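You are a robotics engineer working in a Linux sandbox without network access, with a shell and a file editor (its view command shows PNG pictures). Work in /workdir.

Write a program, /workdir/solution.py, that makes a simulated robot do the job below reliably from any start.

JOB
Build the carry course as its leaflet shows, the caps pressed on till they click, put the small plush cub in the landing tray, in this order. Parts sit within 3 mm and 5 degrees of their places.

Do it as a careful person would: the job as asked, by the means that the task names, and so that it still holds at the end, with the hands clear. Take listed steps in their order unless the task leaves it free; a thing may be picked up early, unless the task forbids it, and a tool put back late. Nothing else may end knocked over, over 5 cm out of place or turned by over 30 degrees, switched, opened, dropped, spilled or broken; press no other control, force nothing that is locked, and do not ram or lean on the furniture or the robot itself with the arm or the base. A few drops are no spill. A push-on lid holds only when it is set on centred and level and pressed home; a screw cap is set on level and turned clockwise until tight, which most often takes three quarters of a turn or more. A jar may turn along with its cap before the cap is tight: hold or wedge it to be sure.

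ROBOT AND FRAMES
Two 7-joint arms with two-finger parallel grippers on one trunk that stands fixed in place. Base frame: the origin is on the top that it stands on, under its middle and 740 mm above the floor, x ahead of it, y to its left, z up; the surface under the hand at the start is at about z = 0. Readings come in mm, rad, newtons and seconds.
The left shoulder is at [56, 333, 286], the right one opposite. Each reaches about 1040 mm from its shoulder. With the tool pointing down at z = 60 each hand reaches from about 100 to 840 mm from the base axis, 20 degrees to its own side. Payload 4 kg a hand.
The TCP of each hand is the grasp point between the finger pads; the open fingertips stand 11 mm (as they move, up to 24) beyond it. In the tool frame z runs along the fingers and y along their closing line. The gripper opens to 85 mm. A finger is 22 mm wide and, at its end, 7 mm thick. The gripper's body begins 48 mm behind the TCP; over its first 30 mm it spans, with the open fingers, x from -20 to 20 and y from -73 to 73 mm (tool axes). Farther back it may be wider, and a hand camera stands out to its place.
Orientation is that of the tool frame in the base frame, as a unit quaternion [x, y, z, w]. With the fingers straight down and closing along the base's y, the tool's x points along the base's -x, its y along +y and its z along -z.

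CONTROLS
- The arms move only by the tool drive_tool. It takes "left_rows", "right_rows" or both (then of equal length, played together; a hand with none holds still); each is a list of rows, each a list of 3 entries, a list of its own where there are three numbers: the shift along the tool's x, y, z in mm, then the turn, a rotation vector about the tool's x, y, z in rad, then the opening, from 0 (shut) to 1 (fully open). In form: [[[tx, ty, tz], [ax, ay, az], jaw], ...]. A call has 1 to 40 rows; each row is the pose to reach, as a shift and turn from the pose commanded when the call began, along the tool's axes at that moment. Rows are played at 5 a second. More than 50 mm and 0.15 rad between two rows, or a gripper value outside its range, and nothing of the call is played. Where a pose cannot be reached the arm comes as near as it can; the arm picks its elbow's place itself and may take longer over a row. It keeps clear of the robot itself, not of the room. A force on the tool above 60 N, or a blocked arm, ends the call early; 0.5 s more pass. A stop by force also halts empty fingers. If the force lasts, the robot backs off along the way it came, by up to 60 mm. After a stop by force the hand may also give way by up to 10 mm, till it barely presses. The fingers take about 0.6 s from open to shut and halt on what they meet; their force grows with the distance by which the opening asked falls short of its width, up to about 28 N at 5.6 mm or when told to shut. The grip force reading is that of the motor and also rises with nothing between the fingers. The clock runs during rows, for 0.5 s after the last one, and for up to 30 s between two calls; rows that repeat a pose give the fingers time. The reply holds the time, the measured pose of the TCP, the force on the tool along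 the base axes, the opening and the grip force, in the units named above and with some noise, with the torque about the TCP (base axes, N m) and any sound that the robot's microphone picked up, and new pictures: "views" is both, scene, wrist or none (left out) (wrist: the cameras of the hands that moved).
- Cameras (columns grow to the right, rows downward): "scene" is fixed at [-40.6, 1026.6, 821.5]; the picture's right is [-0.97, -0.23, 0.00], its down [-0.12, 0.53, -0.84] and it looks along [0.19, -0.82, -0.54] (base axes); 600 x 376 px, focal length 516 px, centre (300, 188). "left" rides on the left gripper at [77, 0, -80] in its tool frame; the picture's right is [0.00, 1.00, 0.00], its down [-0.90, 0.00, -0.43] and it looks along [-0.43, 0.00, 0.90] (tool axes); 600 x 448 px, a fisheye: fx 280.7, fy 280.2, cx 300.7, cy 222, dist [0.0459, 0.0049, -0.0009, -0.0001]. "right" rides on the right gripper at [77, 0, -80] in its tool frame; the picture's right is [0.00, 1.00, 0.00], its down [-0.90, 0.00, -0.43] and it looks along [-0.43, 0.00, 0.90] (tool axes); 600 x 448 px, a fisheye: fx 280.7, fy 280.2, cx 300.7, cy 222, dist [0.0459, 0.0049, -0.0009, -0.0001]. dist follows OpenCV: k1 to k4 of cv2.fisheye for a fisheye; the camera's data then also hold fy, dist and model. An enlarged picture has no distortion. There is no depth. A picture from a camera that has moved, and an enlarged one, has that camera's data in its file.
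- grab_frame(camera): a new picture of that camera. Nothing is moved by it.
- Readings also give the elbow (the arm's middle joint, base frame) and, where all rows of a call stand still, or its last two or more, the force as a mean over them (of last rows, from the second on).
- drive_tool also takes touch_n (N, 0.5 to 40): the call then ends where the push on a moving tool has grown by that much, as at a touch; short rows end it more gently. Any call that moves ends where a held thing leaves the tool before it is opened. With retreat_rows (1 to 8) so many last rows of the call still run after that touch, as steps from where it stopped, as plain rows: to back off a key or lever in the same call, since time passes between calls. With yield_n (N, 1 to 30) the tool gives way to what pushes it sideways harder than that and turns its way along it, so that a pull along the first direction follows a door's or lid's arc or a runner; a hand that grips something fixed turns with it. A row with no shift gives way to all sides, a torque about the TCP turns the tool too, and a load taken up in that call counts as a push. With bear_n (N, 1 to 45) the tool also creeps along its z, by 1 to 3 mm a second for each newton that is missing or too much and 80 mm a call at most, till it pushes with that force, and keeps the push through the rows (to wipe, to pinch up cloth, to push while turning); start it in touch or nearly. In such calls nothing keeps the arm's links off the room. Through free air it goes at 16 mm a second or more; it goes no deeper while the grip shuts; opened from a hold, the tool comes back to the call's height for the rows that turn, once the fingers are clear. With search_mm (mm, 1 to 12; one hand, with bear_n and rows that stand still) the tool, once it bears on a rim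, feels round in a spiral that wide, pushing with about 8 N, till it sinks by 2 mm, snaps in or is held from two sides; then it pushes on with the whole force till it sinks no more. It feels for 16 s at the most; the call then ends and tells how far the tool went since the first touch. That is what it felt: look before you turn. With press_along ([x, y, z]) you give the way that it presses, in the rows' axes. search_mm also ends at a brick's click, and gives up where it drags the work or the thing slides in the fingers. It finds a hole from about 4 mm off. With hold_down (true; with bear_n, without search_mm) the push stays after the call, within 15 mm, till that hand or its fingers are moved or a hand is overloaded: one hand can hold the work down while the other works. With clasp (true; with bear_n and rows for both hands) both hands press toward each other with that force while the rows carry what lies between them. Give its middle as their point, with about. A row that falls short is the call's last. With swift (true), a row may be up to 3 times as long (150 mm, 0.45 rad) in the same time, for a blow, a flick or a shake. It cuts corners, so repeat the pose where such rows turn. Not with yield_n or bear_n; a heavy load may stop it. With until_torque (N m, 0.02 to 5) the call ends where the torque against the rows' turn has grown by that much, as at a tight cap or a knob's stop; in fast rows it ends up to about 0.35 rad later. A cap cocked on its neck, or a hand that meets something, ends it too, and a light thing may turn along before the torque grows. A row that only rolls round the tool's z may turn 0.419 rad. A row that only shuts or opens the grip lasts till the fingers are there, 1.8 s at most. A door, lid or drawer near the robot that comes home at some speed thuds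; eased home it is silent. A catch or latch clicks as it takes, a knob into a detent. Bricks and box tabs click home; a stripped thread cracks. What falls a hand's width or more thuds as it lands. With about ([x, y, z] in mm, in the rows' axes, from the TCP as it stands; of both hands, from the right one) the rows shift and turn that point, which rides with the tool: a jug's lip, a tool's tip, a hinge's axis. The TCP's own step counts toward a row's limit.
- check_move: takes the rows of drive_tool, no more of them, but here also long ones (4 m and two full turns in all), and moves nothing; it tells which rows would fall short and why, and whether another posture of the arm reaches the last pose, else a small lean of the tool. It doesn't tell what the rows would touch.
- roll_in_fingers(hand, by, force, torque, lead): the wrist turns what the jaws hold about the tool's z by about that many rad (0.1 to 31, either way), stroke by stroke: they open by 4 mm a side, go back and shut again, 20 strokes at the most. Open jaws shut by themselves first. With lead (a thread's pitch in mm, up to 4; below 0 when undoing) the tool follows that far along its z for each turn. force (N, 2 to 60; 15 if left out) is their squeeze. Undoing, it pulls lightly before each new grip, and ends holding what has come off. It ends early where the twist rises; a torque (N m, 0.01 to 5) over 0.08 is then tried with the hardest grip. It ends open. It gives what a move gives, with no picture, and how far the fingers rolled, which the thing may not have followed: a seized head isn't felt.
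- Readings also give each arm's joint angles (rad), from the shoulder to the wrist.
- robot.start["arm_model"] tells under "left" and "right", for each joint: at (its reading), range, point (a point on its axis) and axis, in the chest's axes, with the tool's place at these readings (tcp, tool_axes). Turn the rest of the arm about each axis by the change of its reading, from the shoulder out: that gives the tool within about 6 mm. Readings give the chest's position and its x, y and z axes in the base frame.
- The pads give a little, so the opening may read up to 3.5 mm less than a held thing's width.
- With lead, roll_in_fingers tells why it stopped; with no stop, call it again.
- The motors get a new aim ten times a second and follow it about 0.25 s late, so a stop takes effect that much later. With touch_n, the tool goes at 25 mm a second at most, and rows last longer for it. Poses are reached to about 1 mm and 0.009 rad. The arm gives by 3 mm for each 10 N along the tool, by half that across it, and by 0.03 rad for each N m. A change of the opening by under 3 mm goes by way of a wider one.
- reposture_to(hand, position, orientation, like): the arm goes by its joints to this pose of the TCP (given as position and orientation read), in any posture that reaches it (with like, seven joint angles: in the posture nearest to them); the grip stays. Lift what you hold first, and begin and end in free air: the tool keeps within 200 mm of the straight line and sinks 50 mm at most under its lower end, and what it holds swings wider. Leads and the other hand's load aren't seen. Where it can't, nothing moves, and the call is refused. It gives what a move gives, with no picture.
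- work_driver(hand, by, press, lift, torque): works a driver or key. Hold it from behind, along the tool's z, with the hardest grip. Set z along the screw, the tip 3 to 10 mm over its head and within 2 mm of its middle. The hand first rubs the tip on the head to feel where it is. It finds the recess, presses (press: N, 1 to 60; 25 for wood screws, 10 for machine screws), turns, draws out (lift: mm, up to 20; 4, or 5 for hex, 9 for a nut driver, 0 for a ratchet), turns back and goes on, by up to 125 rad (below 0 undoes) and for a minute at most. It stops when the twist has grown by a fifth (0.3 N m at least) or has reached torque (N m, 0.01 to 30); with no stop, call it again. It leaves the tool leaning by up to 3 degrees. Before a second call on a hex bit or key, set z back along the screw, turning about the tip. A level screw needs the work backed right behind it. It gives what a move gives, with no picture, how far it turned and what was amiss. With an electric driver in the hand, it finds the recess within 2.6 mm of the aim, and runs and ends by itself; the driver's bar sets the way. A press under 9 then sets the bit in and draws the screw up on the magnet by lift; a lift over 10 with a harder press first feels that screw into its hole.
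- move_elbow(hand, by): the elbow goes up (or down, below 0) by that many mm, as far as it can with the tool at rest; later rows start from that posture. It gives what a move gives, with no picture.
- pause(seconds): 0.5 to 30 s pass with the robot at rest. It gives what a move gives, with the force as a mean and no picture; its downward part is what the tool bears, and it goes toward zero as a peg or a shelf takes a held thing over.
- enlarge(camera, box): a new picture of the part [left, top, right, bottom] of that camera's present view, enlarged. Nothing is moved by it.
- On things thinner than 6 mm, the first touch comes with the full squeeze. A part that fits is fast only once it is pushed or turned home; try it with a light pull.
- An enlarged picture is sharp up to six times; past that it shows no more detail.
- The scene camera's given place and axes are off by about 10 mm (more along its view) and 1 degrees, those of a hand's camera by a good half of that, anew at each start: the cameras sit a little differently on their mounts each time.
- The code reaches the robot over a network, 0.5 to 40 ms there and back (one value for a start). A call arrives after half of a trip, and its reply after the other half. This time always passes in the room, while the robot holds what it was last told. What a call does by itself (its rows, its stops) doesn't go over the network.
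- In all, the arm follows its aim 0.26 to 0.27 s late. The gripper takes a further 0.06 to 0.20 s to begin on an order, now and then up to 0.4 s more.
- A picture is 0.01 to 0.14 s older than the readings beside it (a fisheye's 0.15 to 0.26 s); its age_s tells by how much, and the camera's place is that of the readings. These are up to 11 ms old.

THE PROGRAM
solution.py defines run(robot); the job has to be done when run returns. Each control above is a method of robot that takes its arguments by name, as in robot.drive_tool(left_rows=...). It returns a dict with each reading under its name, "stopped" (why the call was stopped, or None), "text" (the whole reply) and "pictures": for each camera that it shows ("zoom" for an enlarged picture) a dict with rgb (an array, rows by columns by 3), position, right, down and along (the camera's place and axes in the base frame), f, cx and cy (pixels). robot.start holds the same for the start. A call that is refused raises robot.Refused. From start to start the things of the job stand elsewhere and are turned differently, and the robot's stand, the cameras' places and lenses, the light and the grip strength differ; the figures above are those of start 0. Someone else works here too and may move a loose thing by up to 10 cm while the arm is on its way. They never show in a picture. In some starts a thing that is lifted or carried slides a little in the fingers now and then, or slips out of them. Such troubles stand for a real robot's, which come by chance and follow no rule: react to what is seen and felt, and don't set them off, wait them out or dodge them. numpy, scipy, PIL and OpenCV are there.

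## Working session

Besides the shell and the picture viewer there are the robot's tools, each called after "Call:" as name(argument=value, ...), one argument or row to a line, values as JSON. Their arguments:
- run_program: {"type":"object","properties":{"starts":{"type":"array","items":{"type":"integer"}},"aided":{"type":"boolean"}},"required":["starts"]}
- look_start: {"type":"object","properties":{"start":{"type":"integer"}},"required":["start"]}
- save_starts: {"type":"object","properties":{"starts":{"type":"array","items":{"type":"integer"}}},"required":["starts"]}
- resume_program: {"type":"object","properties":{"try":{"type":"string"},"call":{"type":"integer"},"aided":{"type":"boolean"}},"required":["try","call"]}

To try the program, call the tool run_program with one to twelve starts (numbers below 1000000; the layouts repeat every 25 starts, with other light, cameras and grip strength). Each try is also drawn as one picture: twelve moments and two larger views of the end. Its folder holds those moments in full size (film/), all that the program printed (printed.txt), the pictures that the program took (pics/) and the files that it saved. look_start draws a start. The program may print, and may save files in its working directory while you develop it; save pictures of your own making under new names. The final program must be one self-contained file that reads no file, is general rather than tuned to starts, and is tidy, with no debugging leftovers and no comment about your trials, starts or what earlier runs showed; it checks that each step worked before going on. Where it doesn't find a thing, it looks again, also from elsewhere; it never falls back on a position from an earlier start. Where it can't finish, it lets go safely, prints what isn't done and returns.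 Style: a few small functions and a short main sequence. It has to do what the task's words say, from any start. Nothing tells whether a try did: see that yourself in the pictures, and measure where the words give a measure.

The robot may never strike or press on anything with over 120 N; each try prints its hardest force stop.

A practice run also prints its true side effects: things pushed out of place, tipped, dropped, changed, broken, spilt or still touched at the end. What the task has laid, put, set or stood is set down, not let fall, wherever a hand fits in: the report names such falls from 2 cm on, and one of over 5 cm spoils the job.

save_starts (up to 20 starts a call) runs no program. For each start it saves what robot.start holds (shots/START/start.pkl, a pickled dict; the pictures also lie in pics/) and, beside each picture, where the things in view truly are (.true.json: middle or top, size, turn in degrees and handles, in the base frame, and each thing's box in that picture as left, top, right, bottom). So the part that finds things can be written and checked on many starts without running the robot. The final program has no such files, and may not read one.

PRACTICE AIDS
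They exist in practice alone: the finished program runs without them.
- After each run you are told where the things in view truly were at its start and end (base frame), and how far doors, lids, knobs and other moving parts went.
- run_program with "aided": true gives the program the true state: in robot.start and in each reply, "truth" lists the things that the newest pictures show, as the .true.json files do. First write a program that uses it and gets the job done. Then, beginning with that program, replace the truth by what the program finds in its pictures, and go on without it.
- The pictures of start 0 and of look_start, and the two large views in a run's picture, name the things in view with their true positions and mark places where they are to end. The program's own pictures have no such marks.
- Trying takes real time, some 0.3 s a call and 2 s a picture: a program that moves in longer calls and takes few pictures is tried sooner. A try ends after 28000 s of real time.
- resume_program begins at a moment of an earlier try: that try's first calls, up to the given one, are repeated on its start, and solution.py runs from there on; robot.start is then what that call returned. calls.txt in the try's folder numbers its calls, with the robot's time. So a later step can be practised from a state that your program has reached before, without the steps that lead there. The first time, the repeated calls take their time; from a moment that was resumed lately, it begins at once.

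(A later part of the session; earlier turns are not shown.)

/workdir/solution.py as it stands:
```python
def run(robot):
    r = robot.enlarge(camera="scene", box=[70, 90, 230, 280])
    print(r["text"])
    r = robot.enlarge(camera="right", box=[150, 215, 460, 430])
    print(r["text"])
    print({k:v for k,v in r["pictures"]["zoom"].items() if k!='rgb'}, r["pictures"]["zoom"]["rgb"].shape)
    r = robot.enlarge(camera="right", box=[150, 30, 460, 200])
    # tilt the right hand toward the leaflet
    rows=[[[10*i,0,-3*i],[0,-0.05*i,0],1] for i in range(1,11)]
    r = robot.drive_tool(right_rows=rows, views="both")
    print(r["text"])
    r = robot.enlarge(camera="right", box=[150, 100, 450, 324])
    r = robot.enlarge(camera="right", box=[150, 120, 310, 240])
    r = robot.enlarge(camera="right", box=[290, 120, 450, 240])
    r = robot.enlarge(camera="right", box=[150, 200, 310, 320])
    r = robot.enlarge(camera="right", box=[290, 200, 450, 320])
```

View /workdir/v/a.png

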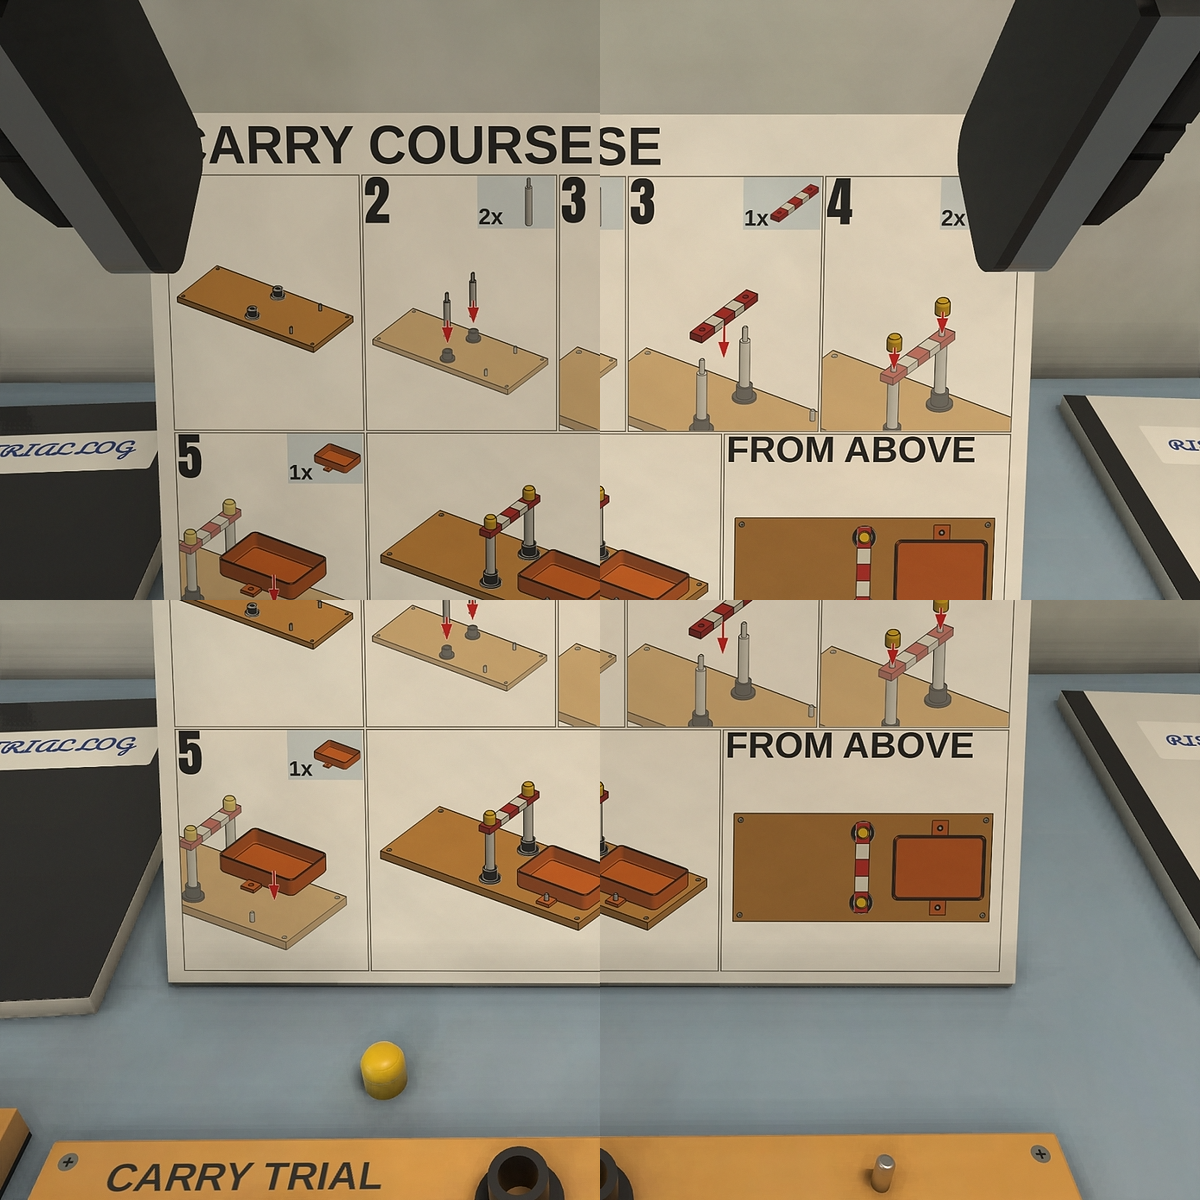

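View /workdir/v/b.png

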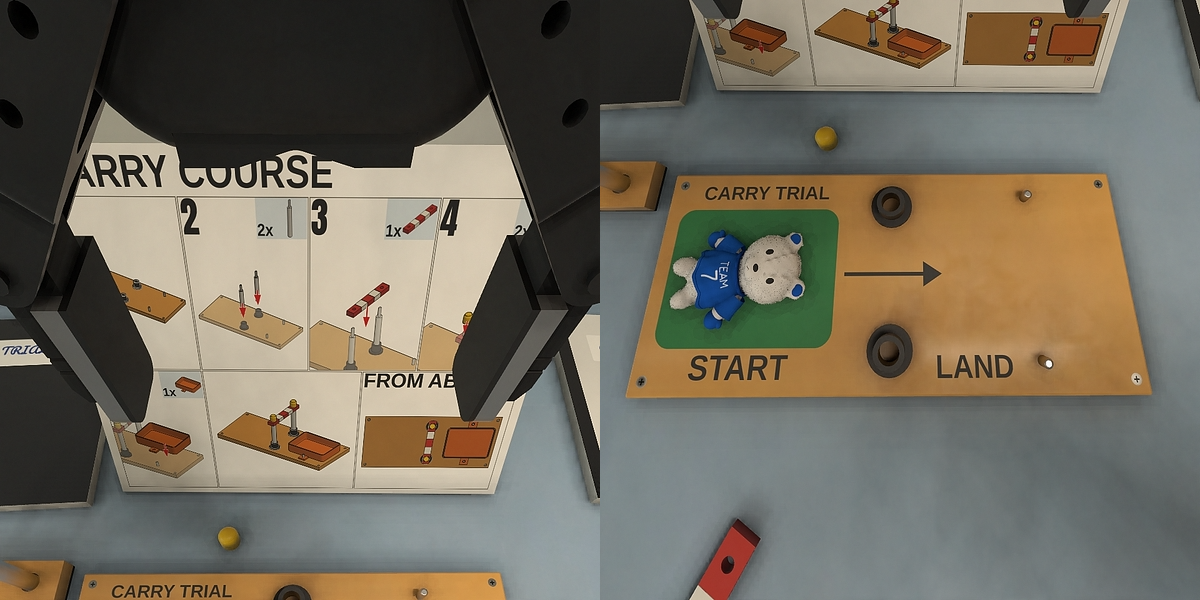

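```bash
cd /workdir; python3 -c "
from PIL import Image, ImageDraw
import pickle
for name,cam,rng in [('a','right',range(0,12)),('b','left',range(0,12))]:
    im=Image.new('RGB',(1800,4*330))
    for i,s in enumerate(rng):
        d=pickle.load(open(f'shots/{s}/start.pkl','rb'))
        p=Image.fromarray(d['pictures'][cam]['rgb']).crop((0,0,600,330))
        ImageDraw.Draw(p).text((5,5),str(s),fill='yellow')
        im.paste(p,((i%3)*600,(i//3)*330))
    im.save(f'v/{name}.png')
for s in range(20):
    d=pickle.load(open(f'shots/{s}/start.pkl','rb'))
    print(s,d['left_position'],d['left_orientation'],d['right_position'],d['right_orientation'],d['chest position'],d['pictures']['scene']['position'],d['pictures']['left']['f'],d['pictures']['right']['f'],d['pictures']['left']['cx'],d['pictures']['left']['dist'])
"
```

```text
0 [426.6, 337.4, 314.2] [0.0, 1.0, 0.0, 0.001] [375.9, -15.3, 340.5] [0.0, 1.0, 0.0, 0.0] [-0.1, -0.1, 285.9] [ -40.6 1026.6  821.5] 280.7 280.7 300.7 [ 0.0459  0.0049 -0.0009 -0.0001]
1 [434.1, 327.2, 254.5] [0.001, 1.0, 0.0, 0.001] [376.2, -5.8, 326.4] [0.0, 1.0, 0.0, 0.0] [0.1, 0.1, 285.7] [-628.6 1398.4 1508.5] 280.7 280.7 300.7 [ 0.0459  0.0049 -0.0009 -0.0001]
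2 [466.1, 279.6, 311.0] [0.0, 1.0, 0.0, 0.0] [442.7, -124.7, 271.4] [0.0, 1.0, 0.001, 0.0] [-0.0, 0.0, 285.9] [-449.8 -534.6  635.5] 280.7 280.7 300.7 [ 0.0459  0.0049 -0.0009 -0.0001]
3 [397.5, 541.5, 308.3] [0.0, 1.0, 0.0, 0.0] [375.8, 17.1, 262.2] [0.001, 1.0, 0.0, 0.0] [0.1, -0.0, 285.7] [ -96.1  115.3 1115.4] 280.7 280.7 300.7 [ 0.0459  0.0049 -0.0009 -0.0001]
4 [437.7, 322.4, 251.3] [0.0, 1.0, 0.0, 0.001] [374.4, -36.7, 338.8] [0.0, 1.0, 0.0, 0.0] [0.1, -0.0, 285.8] [-554.9  668.8  868.8] 280.7 280.7 300.7 [ 0.0459  0.0049 -0.0009 -0.0001]
5 [487.6, 411.8, 291.2] [0.0, 1.0, 0.0, 0.0] [374.1, -39.5, 301.5] [0.0, 1.0, 0.0, 0.0] [0.0, -0.2, 285.9] [ -67.5   75.3 1156.6] 280.7 280.7 300.7 [ 0.0459  0.0049 -0.0009 -0.0001]
6 [418.8, 346.8, 338.9] [0.0, 1.0, 0.0, 0.001] [375.8, -19.1, 288.0] [0.0, 1.0, 0.001, 0.0] [0.1, -0.2, 285.8] [ 56.  848.3 434. ] 280.7 280.7 300.7 [ 0.0459  0.0049 -0.0009 -0.0001]
7 [427.1, 336.7, 328.6] [0.0, 1.0, 0.0, 0.001] [451.9, -85.5, 268.4] [0.0, 1.0, 0.0, 0.0] [-0.2, -0.1, 285.8] [  54.7   89.4 1064.5] 280.7 280.7 300.7 [ 0.0459  0.0049 -0.0009 -0.0001]
8 [518.9, 393.5, 280.9] [0.0, 1.0, 0.0, 0.0] [376.2, -4.9, 257.2] [0.0, 1.0, 0.0, 0.0] [0.2, -0.0, 285.8] [  21.6  177.6 1080.3] 280.7 280.7 300.7 [ 0.0459  0.0049 -0.0009 -0.0001]
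9 [483.6, 339.0, 311.6] [0.0, 1.0, 0.0, 0.001] [452.9, -80.2, 269.5] [0.001, 1.0, 0.001, -0.001] [-0.1, -0.1, 285.6] [-149.4  378.1  921.8] 280.7 280.7 300.7 [ 0.0459  0.0049 -0.0009 -0.0001]
10 [488.5, 324.7, 304.8] [0.0, 1.0, 0.0, 0.001] [441.4, -128.2, 313.8] [0.001, 1.0, 0.0, 0.0] [-0.1, -0.1, 285.8] [-98.5 413.4 905.3] 280.7 280.7 300.7 [ 0.0459  0.0049 -0.0009 -0.0001]
11 [521.7, 376.0, 287.6] [0.0, 1.0, 0.0, 0.0] [374.0, -39.3, 322.3] [0.0, 1.0, 0.0, 0.0] [-0.1, 0.1, 285.8] [-661.3 1027.4 1011.8] 280.7 280.7 300.7 [ 0.0459  0.0049 -0.0009 -0.0001]
12 [412.8, 402.5, 340.0] [0.0, 1.0, 0.0, 0.0] [536.9, -83.5, 287.1] [0.0, 1.0, 0.0, 0.0] [-0.1, -0.0, 285.9] [-492.6 1237.7 1061.8] 280.7 280.7 300.7 [ 0.0459  0.0049 -0.0009 -0.0001]
13 [496.8, 442.2, 255.5] [0.001, 1.0, 0.0, 0.0] [374.5, -36.8, 331.8] [0.0, 1.0, 0.0, 0.0] [0.0, 0.0, 285.8] [  26.8  107.8 1119.5] 280.7 280.7 300.7 [ 0.0459  0.0049 -0.0009 -0.0001]
14 [194.9, 642.3, 331.6] [0.0, 1.0, 0.0, 0.0] [376.2, 10.7, 314.8] [0.0, 1.0, 0.001, 0.0] [-0.1, -0.1, 285.7] [ -90.6  164.7 1140.6] 280.7 280.7 300.7 [ 0.0459  0.0049 -0.0009 -0.0001]
15 [387.5, 381.3, 337.7] [0.0, 1.0, 0.0, 0.001] [374.3, -37.4, 342.7] [0.0, 1.0, 0.0, 0.0] [-0.0, -0.1, 285.9] [ -70.2  197.9 1430.7] 280.7 280.7 300.7 [ 0.0459  0.0049 -0.0009 -0.0001]
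16 [454.5, 297.6, 291.9] [0.0, 1.0, 0.0, 0.0] [433.4, -153.6, 338.2] [0.0, 1.0, 0.0, 0.0] [0.0, 0.2, 285.8] [-133.8  515.3  819.7] 280.7 280.7 300.7 [ 0.0459  0.0049 -0.0009 -0.0001]
17 [432.5, 515.8, 353.3] [0.001, 1.0, 0.0, 0.0] [376.2, -2.1, 269.5] [0.001, 1.0, 0.0, 0.0] [-0.1, -0.2, 285.7] [-136.8  166.4 1104.1] 280.7 280.7 300.7 [ 0.0459  0.0049 -0.0009 -0.0001]
18 [436.8, 324.0, 303.5] [0.0, 1.0, 0.0, 0.001] [375.0, -29.8, 287.5] [0.001, 1.0, 0.0, 0.0] [0.1, 0.1, 285.7] [-56.6 405.  880.1] 280.7 280.7 300.7 [ 0.0459  0.0049 -0.0009 -0.0001]
19 [429.9, 466.1, 351.3] [0.0, 1.0, 0.0, 0.0] [375.7, -19.8, 297.3] [0.0, 1.0, 0.0, 0.0] [-0.1, 0.1, 285.9] [-299.8 1343.6 1099.2] 280.7 280.7 300.7 [ 0.0459  0.0049 -0.0009 -0.0001]
```

View /workdir/v/a.png

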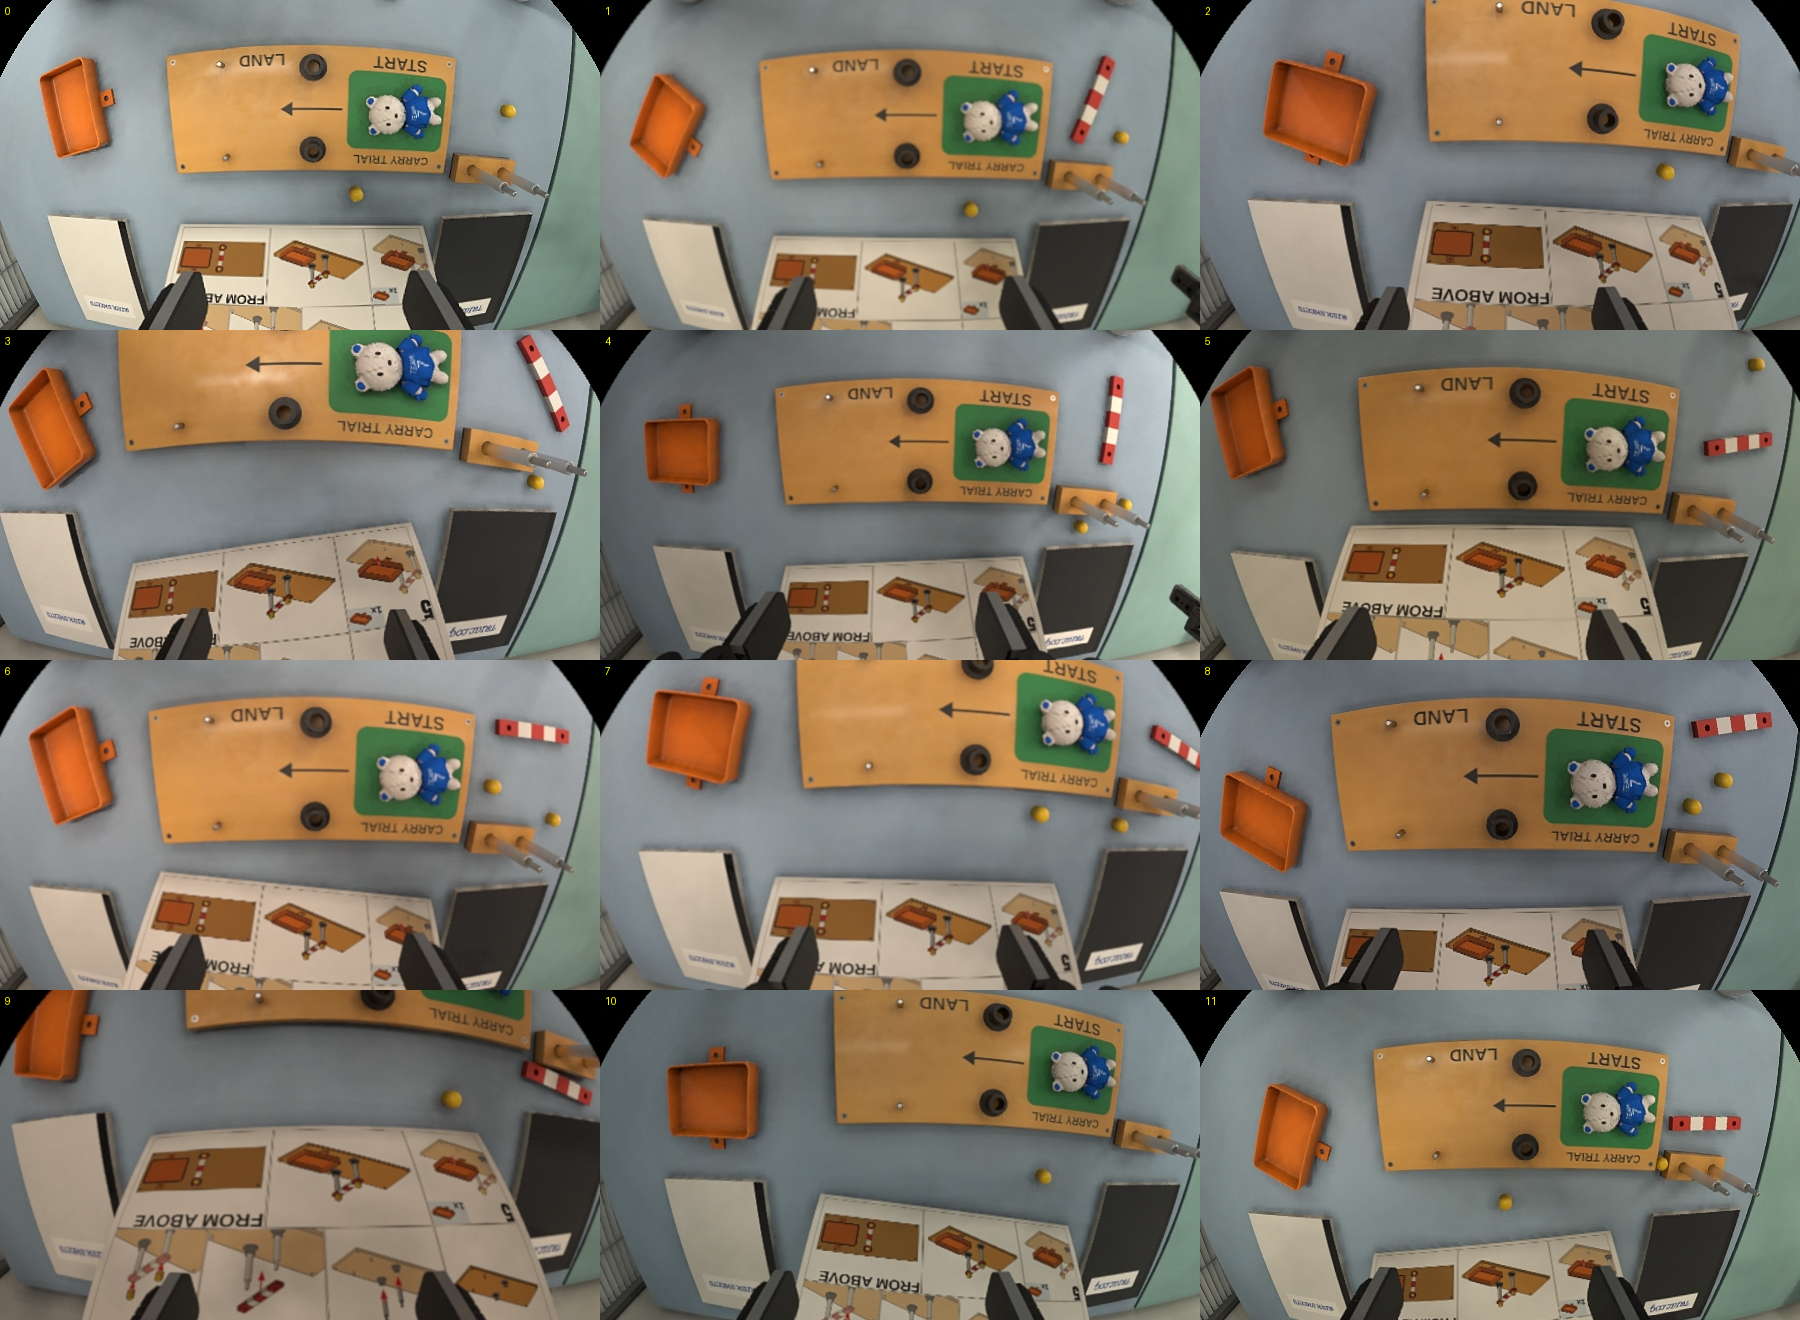

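View /workdir/v/b.png

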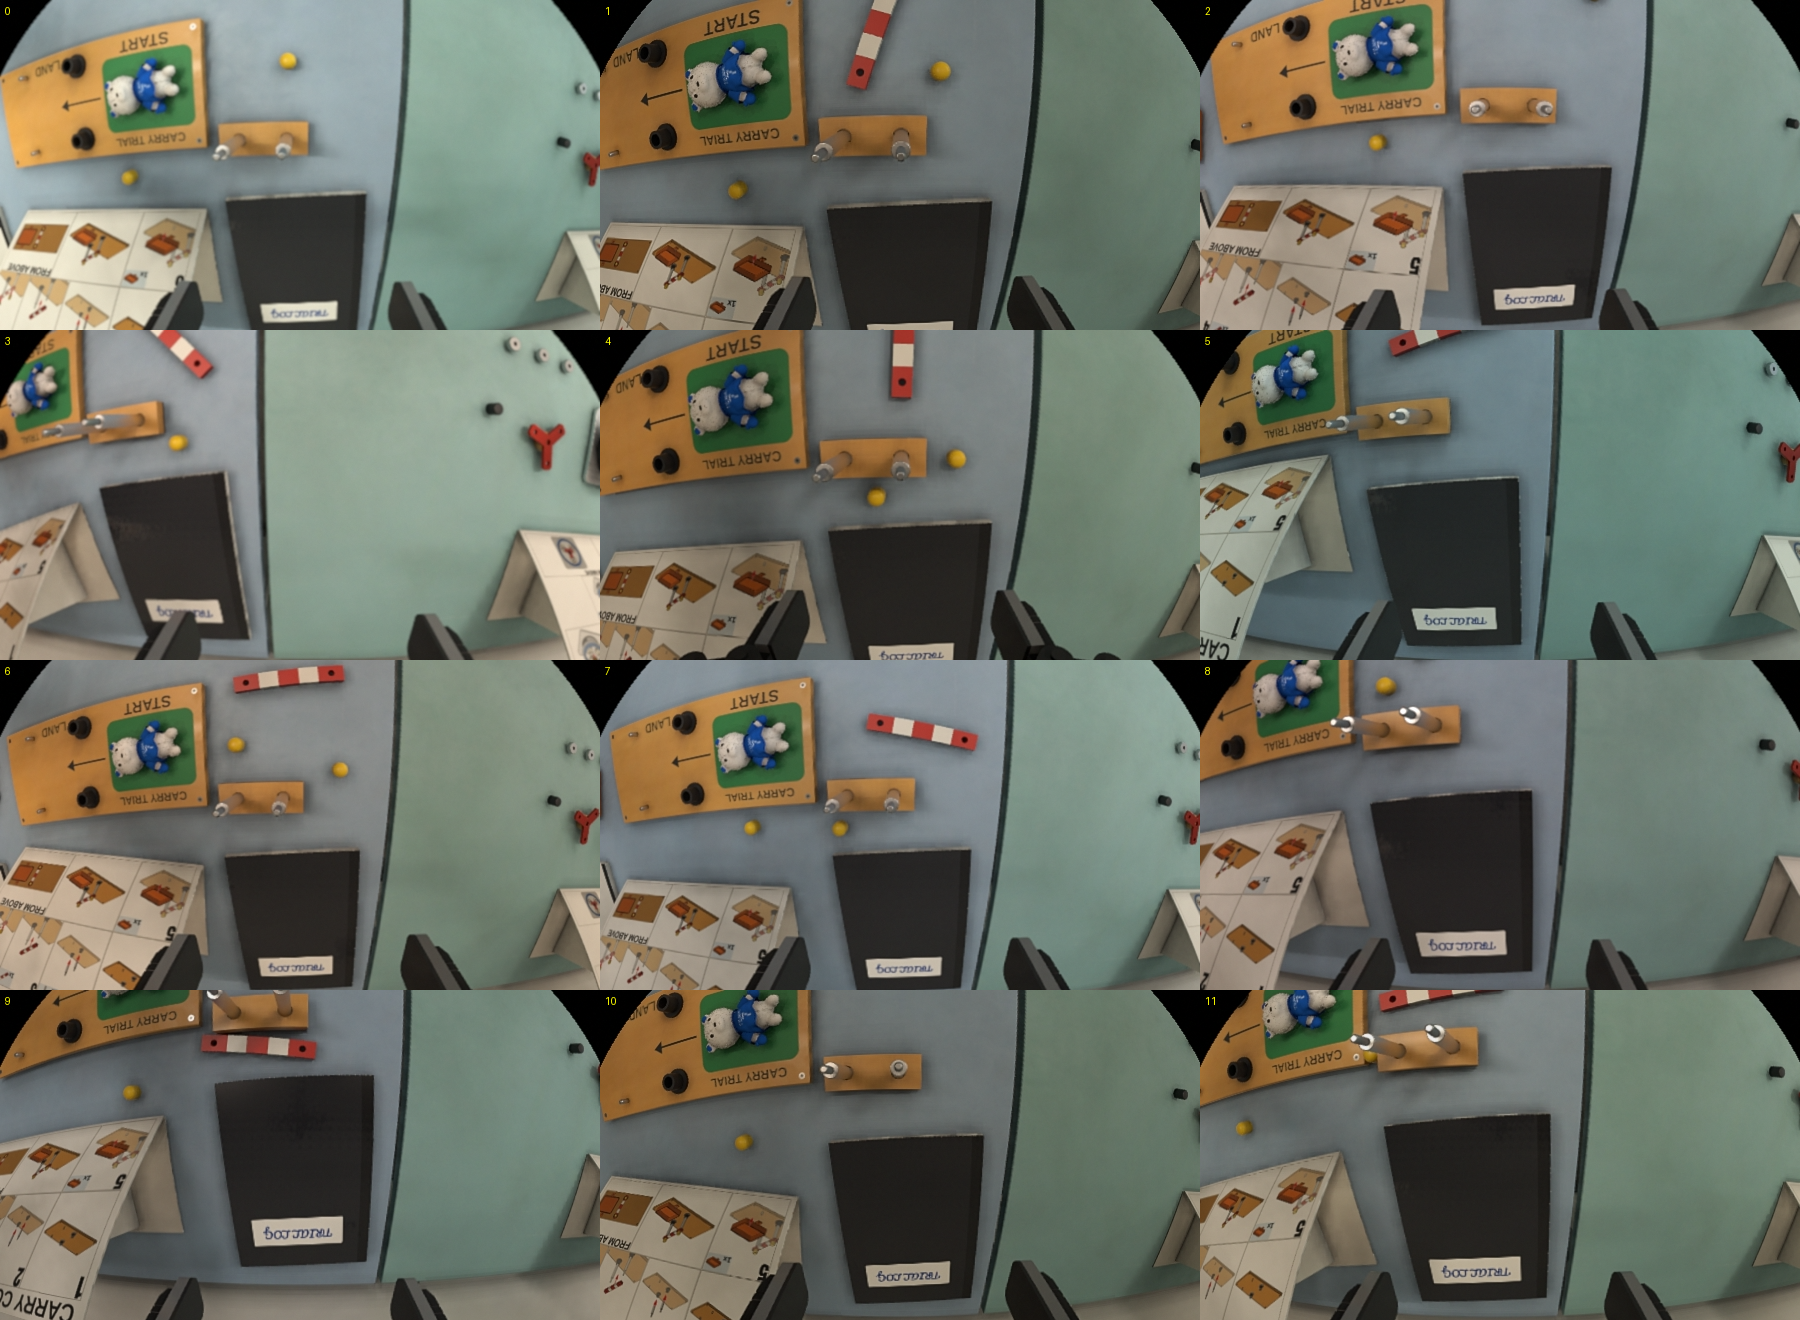

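```bash
cd /workdir; python3 -c "
from PIL import Image, ImageDraw
import pickle
im=Image.new('RGB',(1800,3*376))
for i,s in enumerate([2,3,5,9,10,14,16,18,19]):
    d=pickle.load(open(f'shots/{s}/start.pkl','rb'))
    p=Image.fromarray(d['pictures']['scene']['rgb'])
    ImageDraw.Draw(p).text((5,5),str(s),fill='yellow')
    im.paste(p,((i%3)*600,(i//3)*376))
im.save(f'v/a.png')
"
```

```text
(no output)
```

View /workdir/v/a.png

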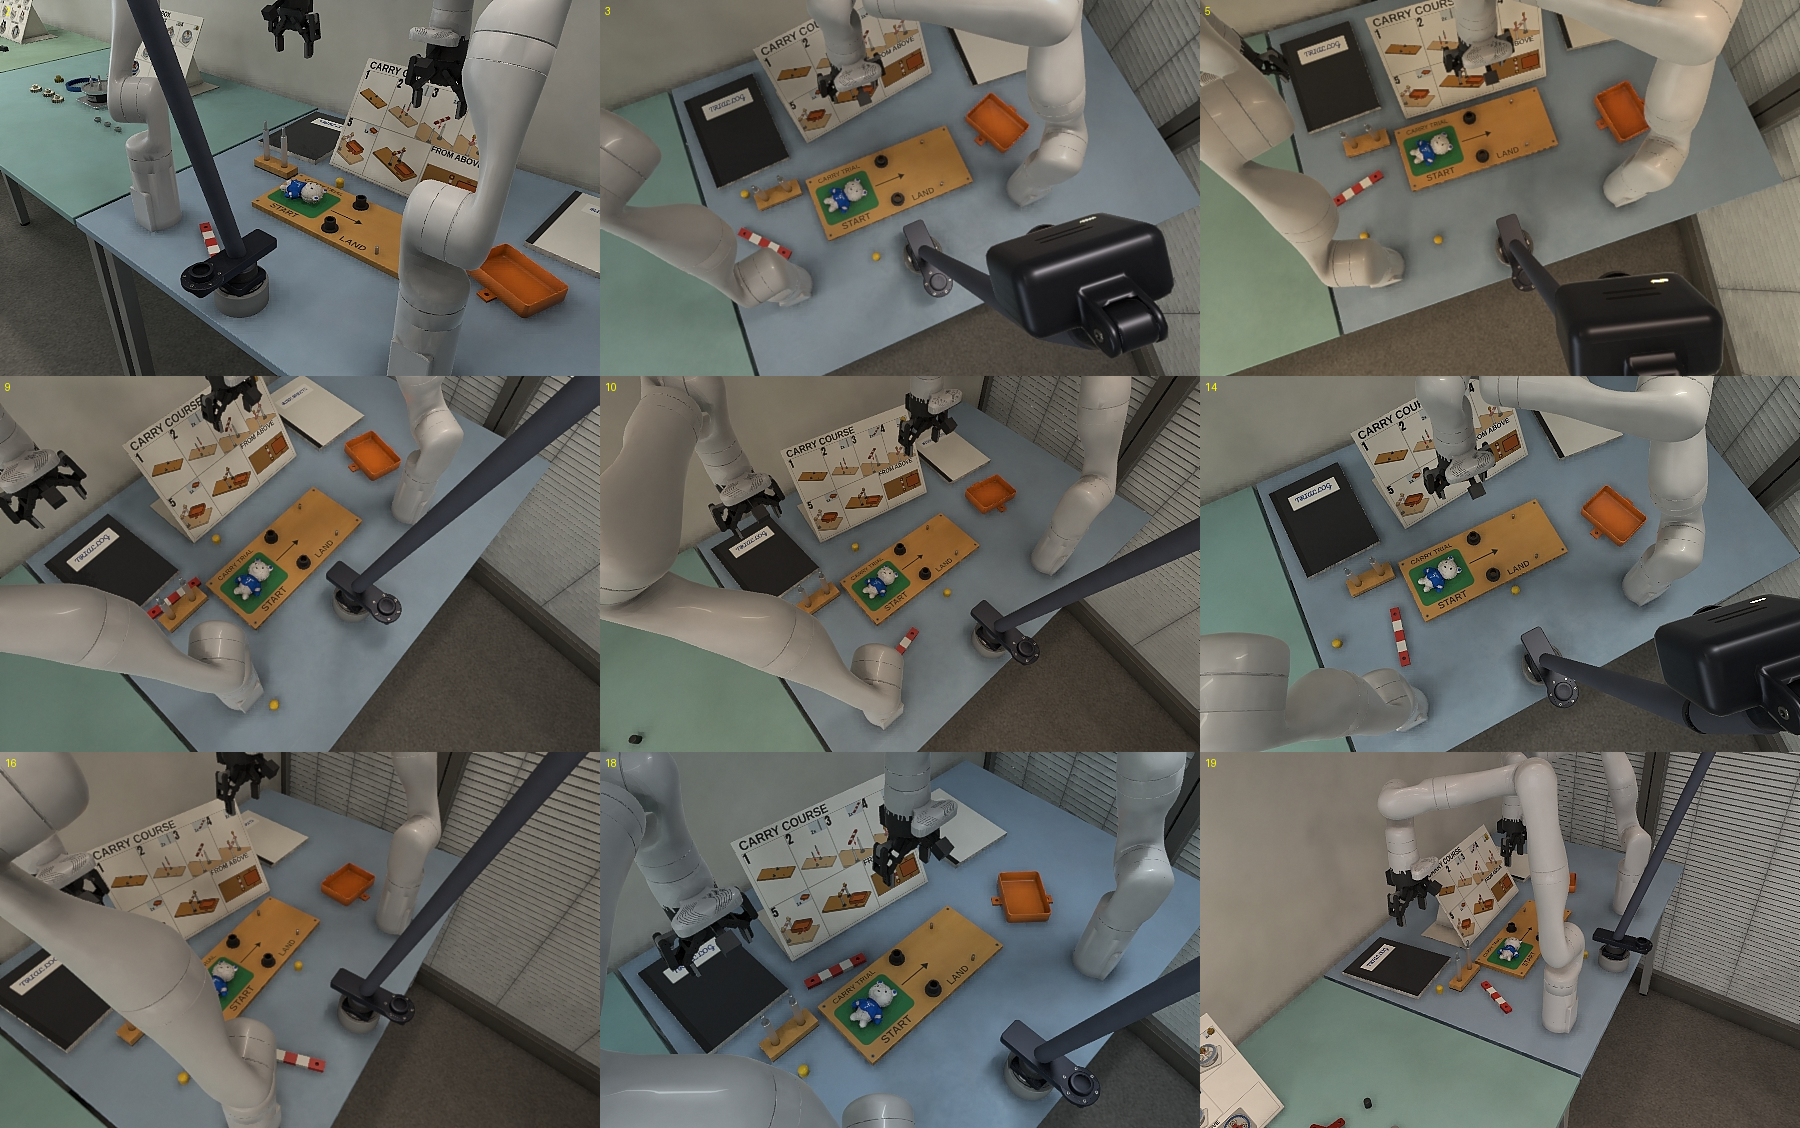

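```bash
cd /workdir; mkdir -p dev; cat > dev/x0.py <<'E'
import numpy as np, pickle
from scipy.spatial.transform import Rotation as Rot
def down(yaw, tilt=0):
    return (Rot.from_euler('z',yaw,degrees=True)*Rot.from_euler('y',180-tilt,degrees=True)).as_matrix()
class H:
    def __init__(s,robot): s.r=robot; s.last=robot.start; s.log=[]
    def pose(s,h): return np.array(s.last[h+'_position']),Rot.from_quat(s.last[h+'_orientation']).as_matrix()
    def move(s,h,p,R,jaw=1,**kw):
        p0,R0=s.pose(h); t=R0.T@(np.array(p)-p0); w=Rot.from_matrix(R0.T@R).as_rotvec()
        n=int(max(np.linalg.norm(t)/40,np.linalg.norm(w)/0.12))+1
        rows=[[(t*i/n).tolist(),(w*i/n).tolist(),jaw] for i in range(1,n+1)]
        s.last=s.r.drive_tool(**{h+'_rows':rows},**kw)
        p1,R1=s.pose(h)
        print(h,'err',np.round(p1-p,1),np.round(Rot.from_matrix(R1@R.T).as_rotvec(),3),s.last['stopped'],s.last[h+'_joint angles'])
    def pic(s,h,tag,box=None):
        r=s.r.enlarge(camera=h,box=box) if box else s.r.grab_frame(camera=h)
        pic=r['pictures']['zoom' if box else h]
        s.log.append(dict(tag=tag,hand=h,pic=pic,pos=s.last[h+'_position'],quat=s.last[h+'_orientation'],keys=list(r.keys())))
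def run(robot):
    b=H(robot)
    b.move('right',[330,-330,300],down(0))
    b.pic('right','tray')
    b.move('right',[300,-396,120],down(0))
    b.pic('right','tray',[150,50,450,350])
    b.move('right',[300,-396,120],down(60))
    b.pic('right','tray',[150,50,450,350])
    b.move('right',[300,-396,120],down(-60))
    b.pic('right','tray',[150,50,450,350])
    b.move('right',[300,-396,250],down(0))
    b.move('left',[400,290,200],down(0))
    b.pic('left','posts',[200,120,400,320])
    b.move('left',[400,290,200],down(60))
    b.pic('left','posts',[200,120,400,320])
    b.move('left',[320,122,200],down(0))
    b.pic('left','cub',[200,80,400,280])
    for yaw in (0,-70,70):
        b.move('left',[320,0,150],down(yaw))
        b.pic('left','board')
        b.pic('left','board',[150,50,450,350])
    b.move('left',[260,0,70],down(0))
    b.pic('left','socket',[220,140,380,300])
    b.move('left',[260,-130,70],down(0))
    b.pic('left','pin',[220,140,380,300])
    b.move('left',[260,0,150],down(0))
    b.move('left',[200,100,150],down(-60,-20))
    b.pic('left','bar')
    b.pic('left','bar',[150,50,450,350])
    pickle.dump(b.log,open('log.pkl','wb'))
    print(b.last['text'])
E
cp dev/x0.py solution.py
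```

```text
(no output)
```

Call:
run_program(
  starts=[0],
)

```text
start 0: the program ran to its end; ended at 38 s after 32 calls; force stops 0; side effects: none; picture: runs/003_start0/film.png
truly, at the start (base frame, mm): hurdle post middle [400.0, 322.0, 69.0], turned -90.0 degrees; hurdle post middle [400.0, 258.0, 69.0], turned -90.0 degrees; striped crossbar middle [83.0, 141.0, 6.0], turned -121.0 degrees; landing tray middle [283.0, -396.0, 17.0], turned -175.0 degrees; post cap middle [297.0, 323.0, 11.0], turned -62.0 degrees; post cap middle [449.0, 68.0, 11.0], turned 142.0 degrees; small plush cub middle [320.0, 122.0, 36.0]; landing tray top [283.0, -396.0, 4.0], turned -175.0 degrees; course leaflet middle [601.0, -17.0, 133.0], turned -91.0 degrees; black lab book middle [630.0, 340.0, 7.0], turned -87.0 degrees
truly, at the end (base frame, mm): hurdle post middle [400.0, 322.0, 69.0], turned -90.0 degrees; hurdle post middle [400.0, 258.0, 69.0], turned -90.0 degrees; striped crossbar middle [83.0, 141.0, 6.0], turned -121.0 degrees; landing tray middle [283.0, -396.0, 17.0], turned -175.0 degrees; post cap middle [297.0, 323.0, 11.0], turned -62.0 degrees; post cap middle [449.0, 68.0, 11.0], turned 142.0 degrees; small plush cub middle [320.0, 122.0, 36.0]; landing tray top [283.0, -396.0, 4.0], turned -175.0 degrees; white lab book middle [630.0, -450.0, 7.0], turned -94.0 degrees; course leaflet middle [601.0, -17.0, 133.0], turned -91.0 degrees
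right err [-0.1 -1.3  1.4] [0.002 0.    0.   ] None [0.714, -0.112, 0.654, 1.963, 0.07, 1.269, 3.06]
right err [0.6 1.8 0. ] [0.004 0.002 0.   ] None [1.897, -0.391, 1.995, 2.414, 0.602, 0.653, 2.77]
right err [-0.4 -0.6 -1.6] [-0.002 -0.001  0.002] None [1.855, -1.04, 1.356, 2.421, 1.063, 1.311, 3.067]
right err [-0.8  0.1  0.5] [-0.006  0.001 -0.007] None [1.792, -0.623, 1.679, 2.421, 0.878, 0.866, 1.335]
right err [ 2.3 -0.9 -2.2] [ 0.006 -0.002  0.006] None [1.656, -0.829, 1.059, 2.149, 0.698, 1.499, 2.313]
left err [-0.7  1.6  0.2] [0.002 0.    0.   ] None [-0.824, 0.597, -1.384, 1.969, 0.654, 1.141, 2.311]
left err [ 1.2 -0.7  0.1] [0.001 0.003 0.003] None [-0.695, 0.415, -1.079, 1.965, 0.433, 1.016, 1.506]
left err [-3.2  1.2  1. ] [-0.002  0.    -0.002] None [-0.274, 0.508, -1.323, 2.002, 0.565, 1.077, 1.838]
left err [ 0.4 -2.6 -2.6] [-0.    -0.002  0.002] None [0.244, 0.71, -1.051, 1.808, 0.71, 1.054, 1.573]
left err [2.  0.1 1.1] [-0.002  0.001 -0.004] None [0.141, 0.89, -1.342, 1.805, 0.923, 1.246, 2.613]
left err [-0.1  0.3  0.9] [ 0.001 -0.002  0.004] None [0.403, 0.564, -0.733, 1.817, 0.461, 0.941, 0.579]
left err [-0.7  1.7  1.7] [ 0.002  0.006 -0.006] None [0.4, 0.77, -0.935, 2.012, 0.864, 0.822, 1.302]
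left err [ 0.4  2.9 -2.6] [-0.     0.     0.006] None [0.658, 0.929, -0.885, 1.62, 0.826, 1.005, 1.319]
left err [ 1.1 -2.2  0.2] [-0.008 -0.008 -0.002] None [0.298, 0.648, -1.091, 1.923, 0.696, 0.997, 1.431]
left err [-0.7 -1.1 -0.8] [ 0.007  0.    -0.005] None [0.225, 0.885, -1.368, 1.972, 0.679, 1.395, 2.279]
time: 37.6
left_position: [199.3, 98.9, 149.2]
left_orientation: [0.494, 0.851, 0.09, -0.152]
left_force: [-0.7, 0.1, -0.7]
left_ft_torque: [-0.01, 0.06, 0.04]
left_finger_gap: 85.3
left_grasp_force: 0.1
left_joint angles: [0.225, 0.885, -1.368, 1.972, 0.679, 1.395, 2.279]
left_elbow: [374.3, 268.9, 557.7]
right_position: [302.2, -396.9, 248.1]
right_orientation: [-0.002, 1.0, 0.001, 0.0]
right_force: [-0.5, -0.9, 0.0]
right_ft_torque: [0.03, 0.01, 0.0]
right_finger_gap: 85.2
right_grasp_force: 0.0
right_joint angles: [1.658, -0.827, 1.061, 2.147, 0.698, 1.499, 2.311]
right_elbow: [95.2, -634.1, 573.7]
left joints allow a turn about the tool's z of: [1.396, -6.283]
chest position: [-0.1, -0.1, 285.9]
chest axes: [[1.0, 0.0, 0.0], [0.0, 1.0, 0.0], [0.0, 0.0, 1.0]]
```

```bash
cd /workdir; ls runs/003_start0; cat > dev/sheet.py <<'E'
import sys,glob
from PIL import Image, ImageDraw
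def sheet(files,out,cols=3,size=600,labels=None):
    ims=[Image.open(f).convert('RGB') if isinstance(f,str) else Image.fromarray(f) for f in files]
    ims=[i.resize((size,int(i.height*size/i.width)),Image.LANCZOS) if i.width!=size else i for i in ims]
    h=max(i.height for i in ims); rows=(len(ims)+cols-1)//cols
    S=Image.new('RGB',(cols*size,rows*h))
    for k,i in enumerate(ims):
        ImageDraw.Draw(i).text((4,4),labels[k] if labels else (files[k].split('/')[-1] if isinstance(files[k],str) else str(k)),fill='yellow')
        S.paste(i,((k%cols)*size,(k//cols)*h))
    S.save(out)
if __name__=='__main__':
    run=sys.argv[1]; cols=int(sys.argv[2]); size=int(sys.argv[3])
    d=glob.glob(f'/workdir/runs/{int(run):03d}_*')[0]
    fs=[f for n in sys.argv[4:] for f in sorted(glob.glob(f'{d}/pics/{int(n):03d}_*.png'))]
    sheet(fs,'/workdir/v/a.png',cols,size)
E
ls runs/003_start0/pics/*.png | tr '\n' ' '; python3 dev/sheet.py 3 3 600 2 3 5 6 7 9 14 15 17
```

```text
calls.txt
film
film.png
log.pkl
pics
printed.txt
solution.py
runs/003_start0/pics/000_left.png runs/003_start0/pics/000_right.png runs/003_start0/pics/000_scene.png runs/003_start0/pics/002_right.png runs/003_start0/pics/004_zoom.png runs/003_start0/pics/007_zoom.png runs/003_start0/pics/009_zoom.png runs/003_start0/pics/013_zoom.png runs/003_start0/pics/015_zoom.png runs/003_start0/pics/018_zoom.png runs/003_start0/pics/020_left.png runs/003_start0/pics/021_zoom.png runs/003_start0/pics/023_left.png runs/003_start0/pics/024_zoom.png runs/003_start0/pics/027_left.png runs/003_start0/pics/028_zoom.png runs/003_start0/pics/030_zoom.png runs/003_start0/pics/032_zoom.png runs/003_start0/pics/036_left.png runs/003_start0/pics/037_zoom.png 
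```

View /workdir/v/a.png

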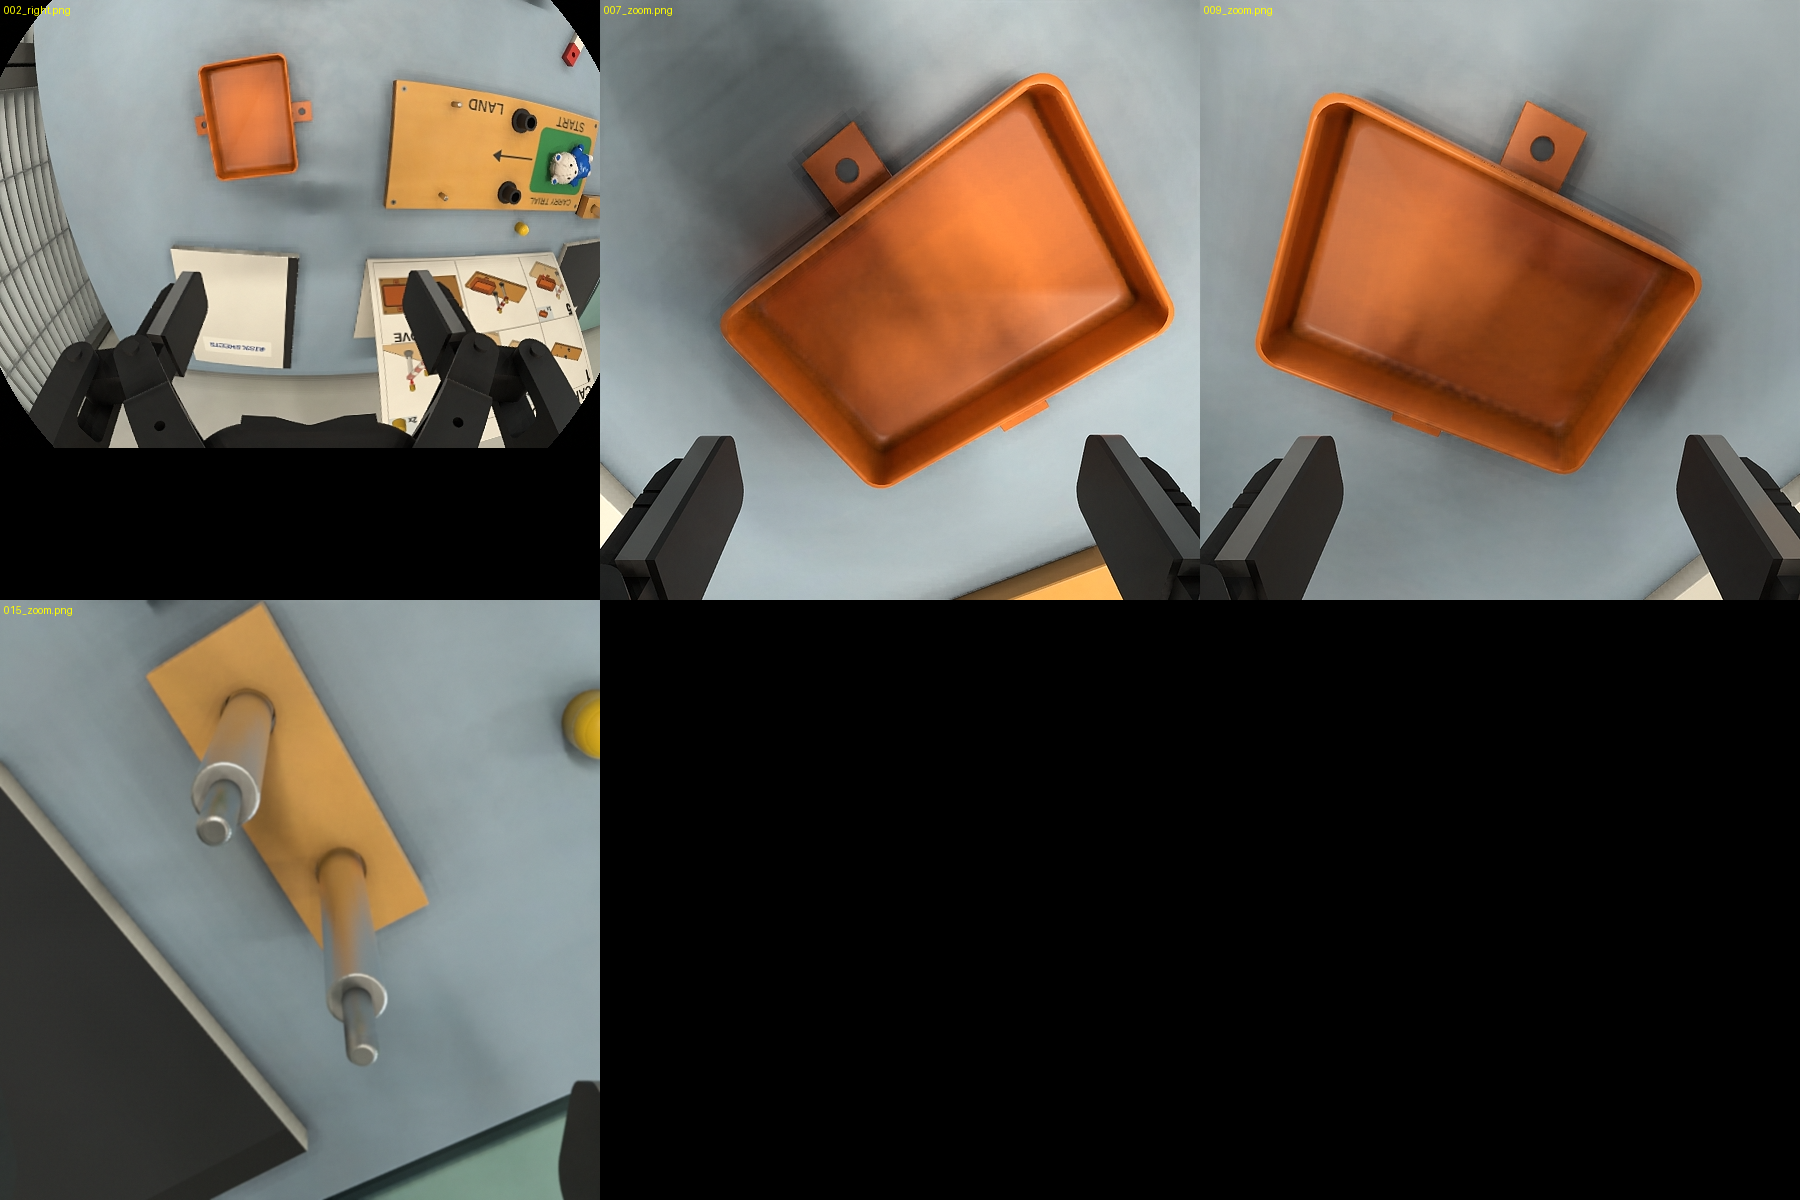

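```bash
cd /workdir; python3 dev/sheet.py 3 3 600 18 21 24 30 32 37
```

```text
(no output)
```

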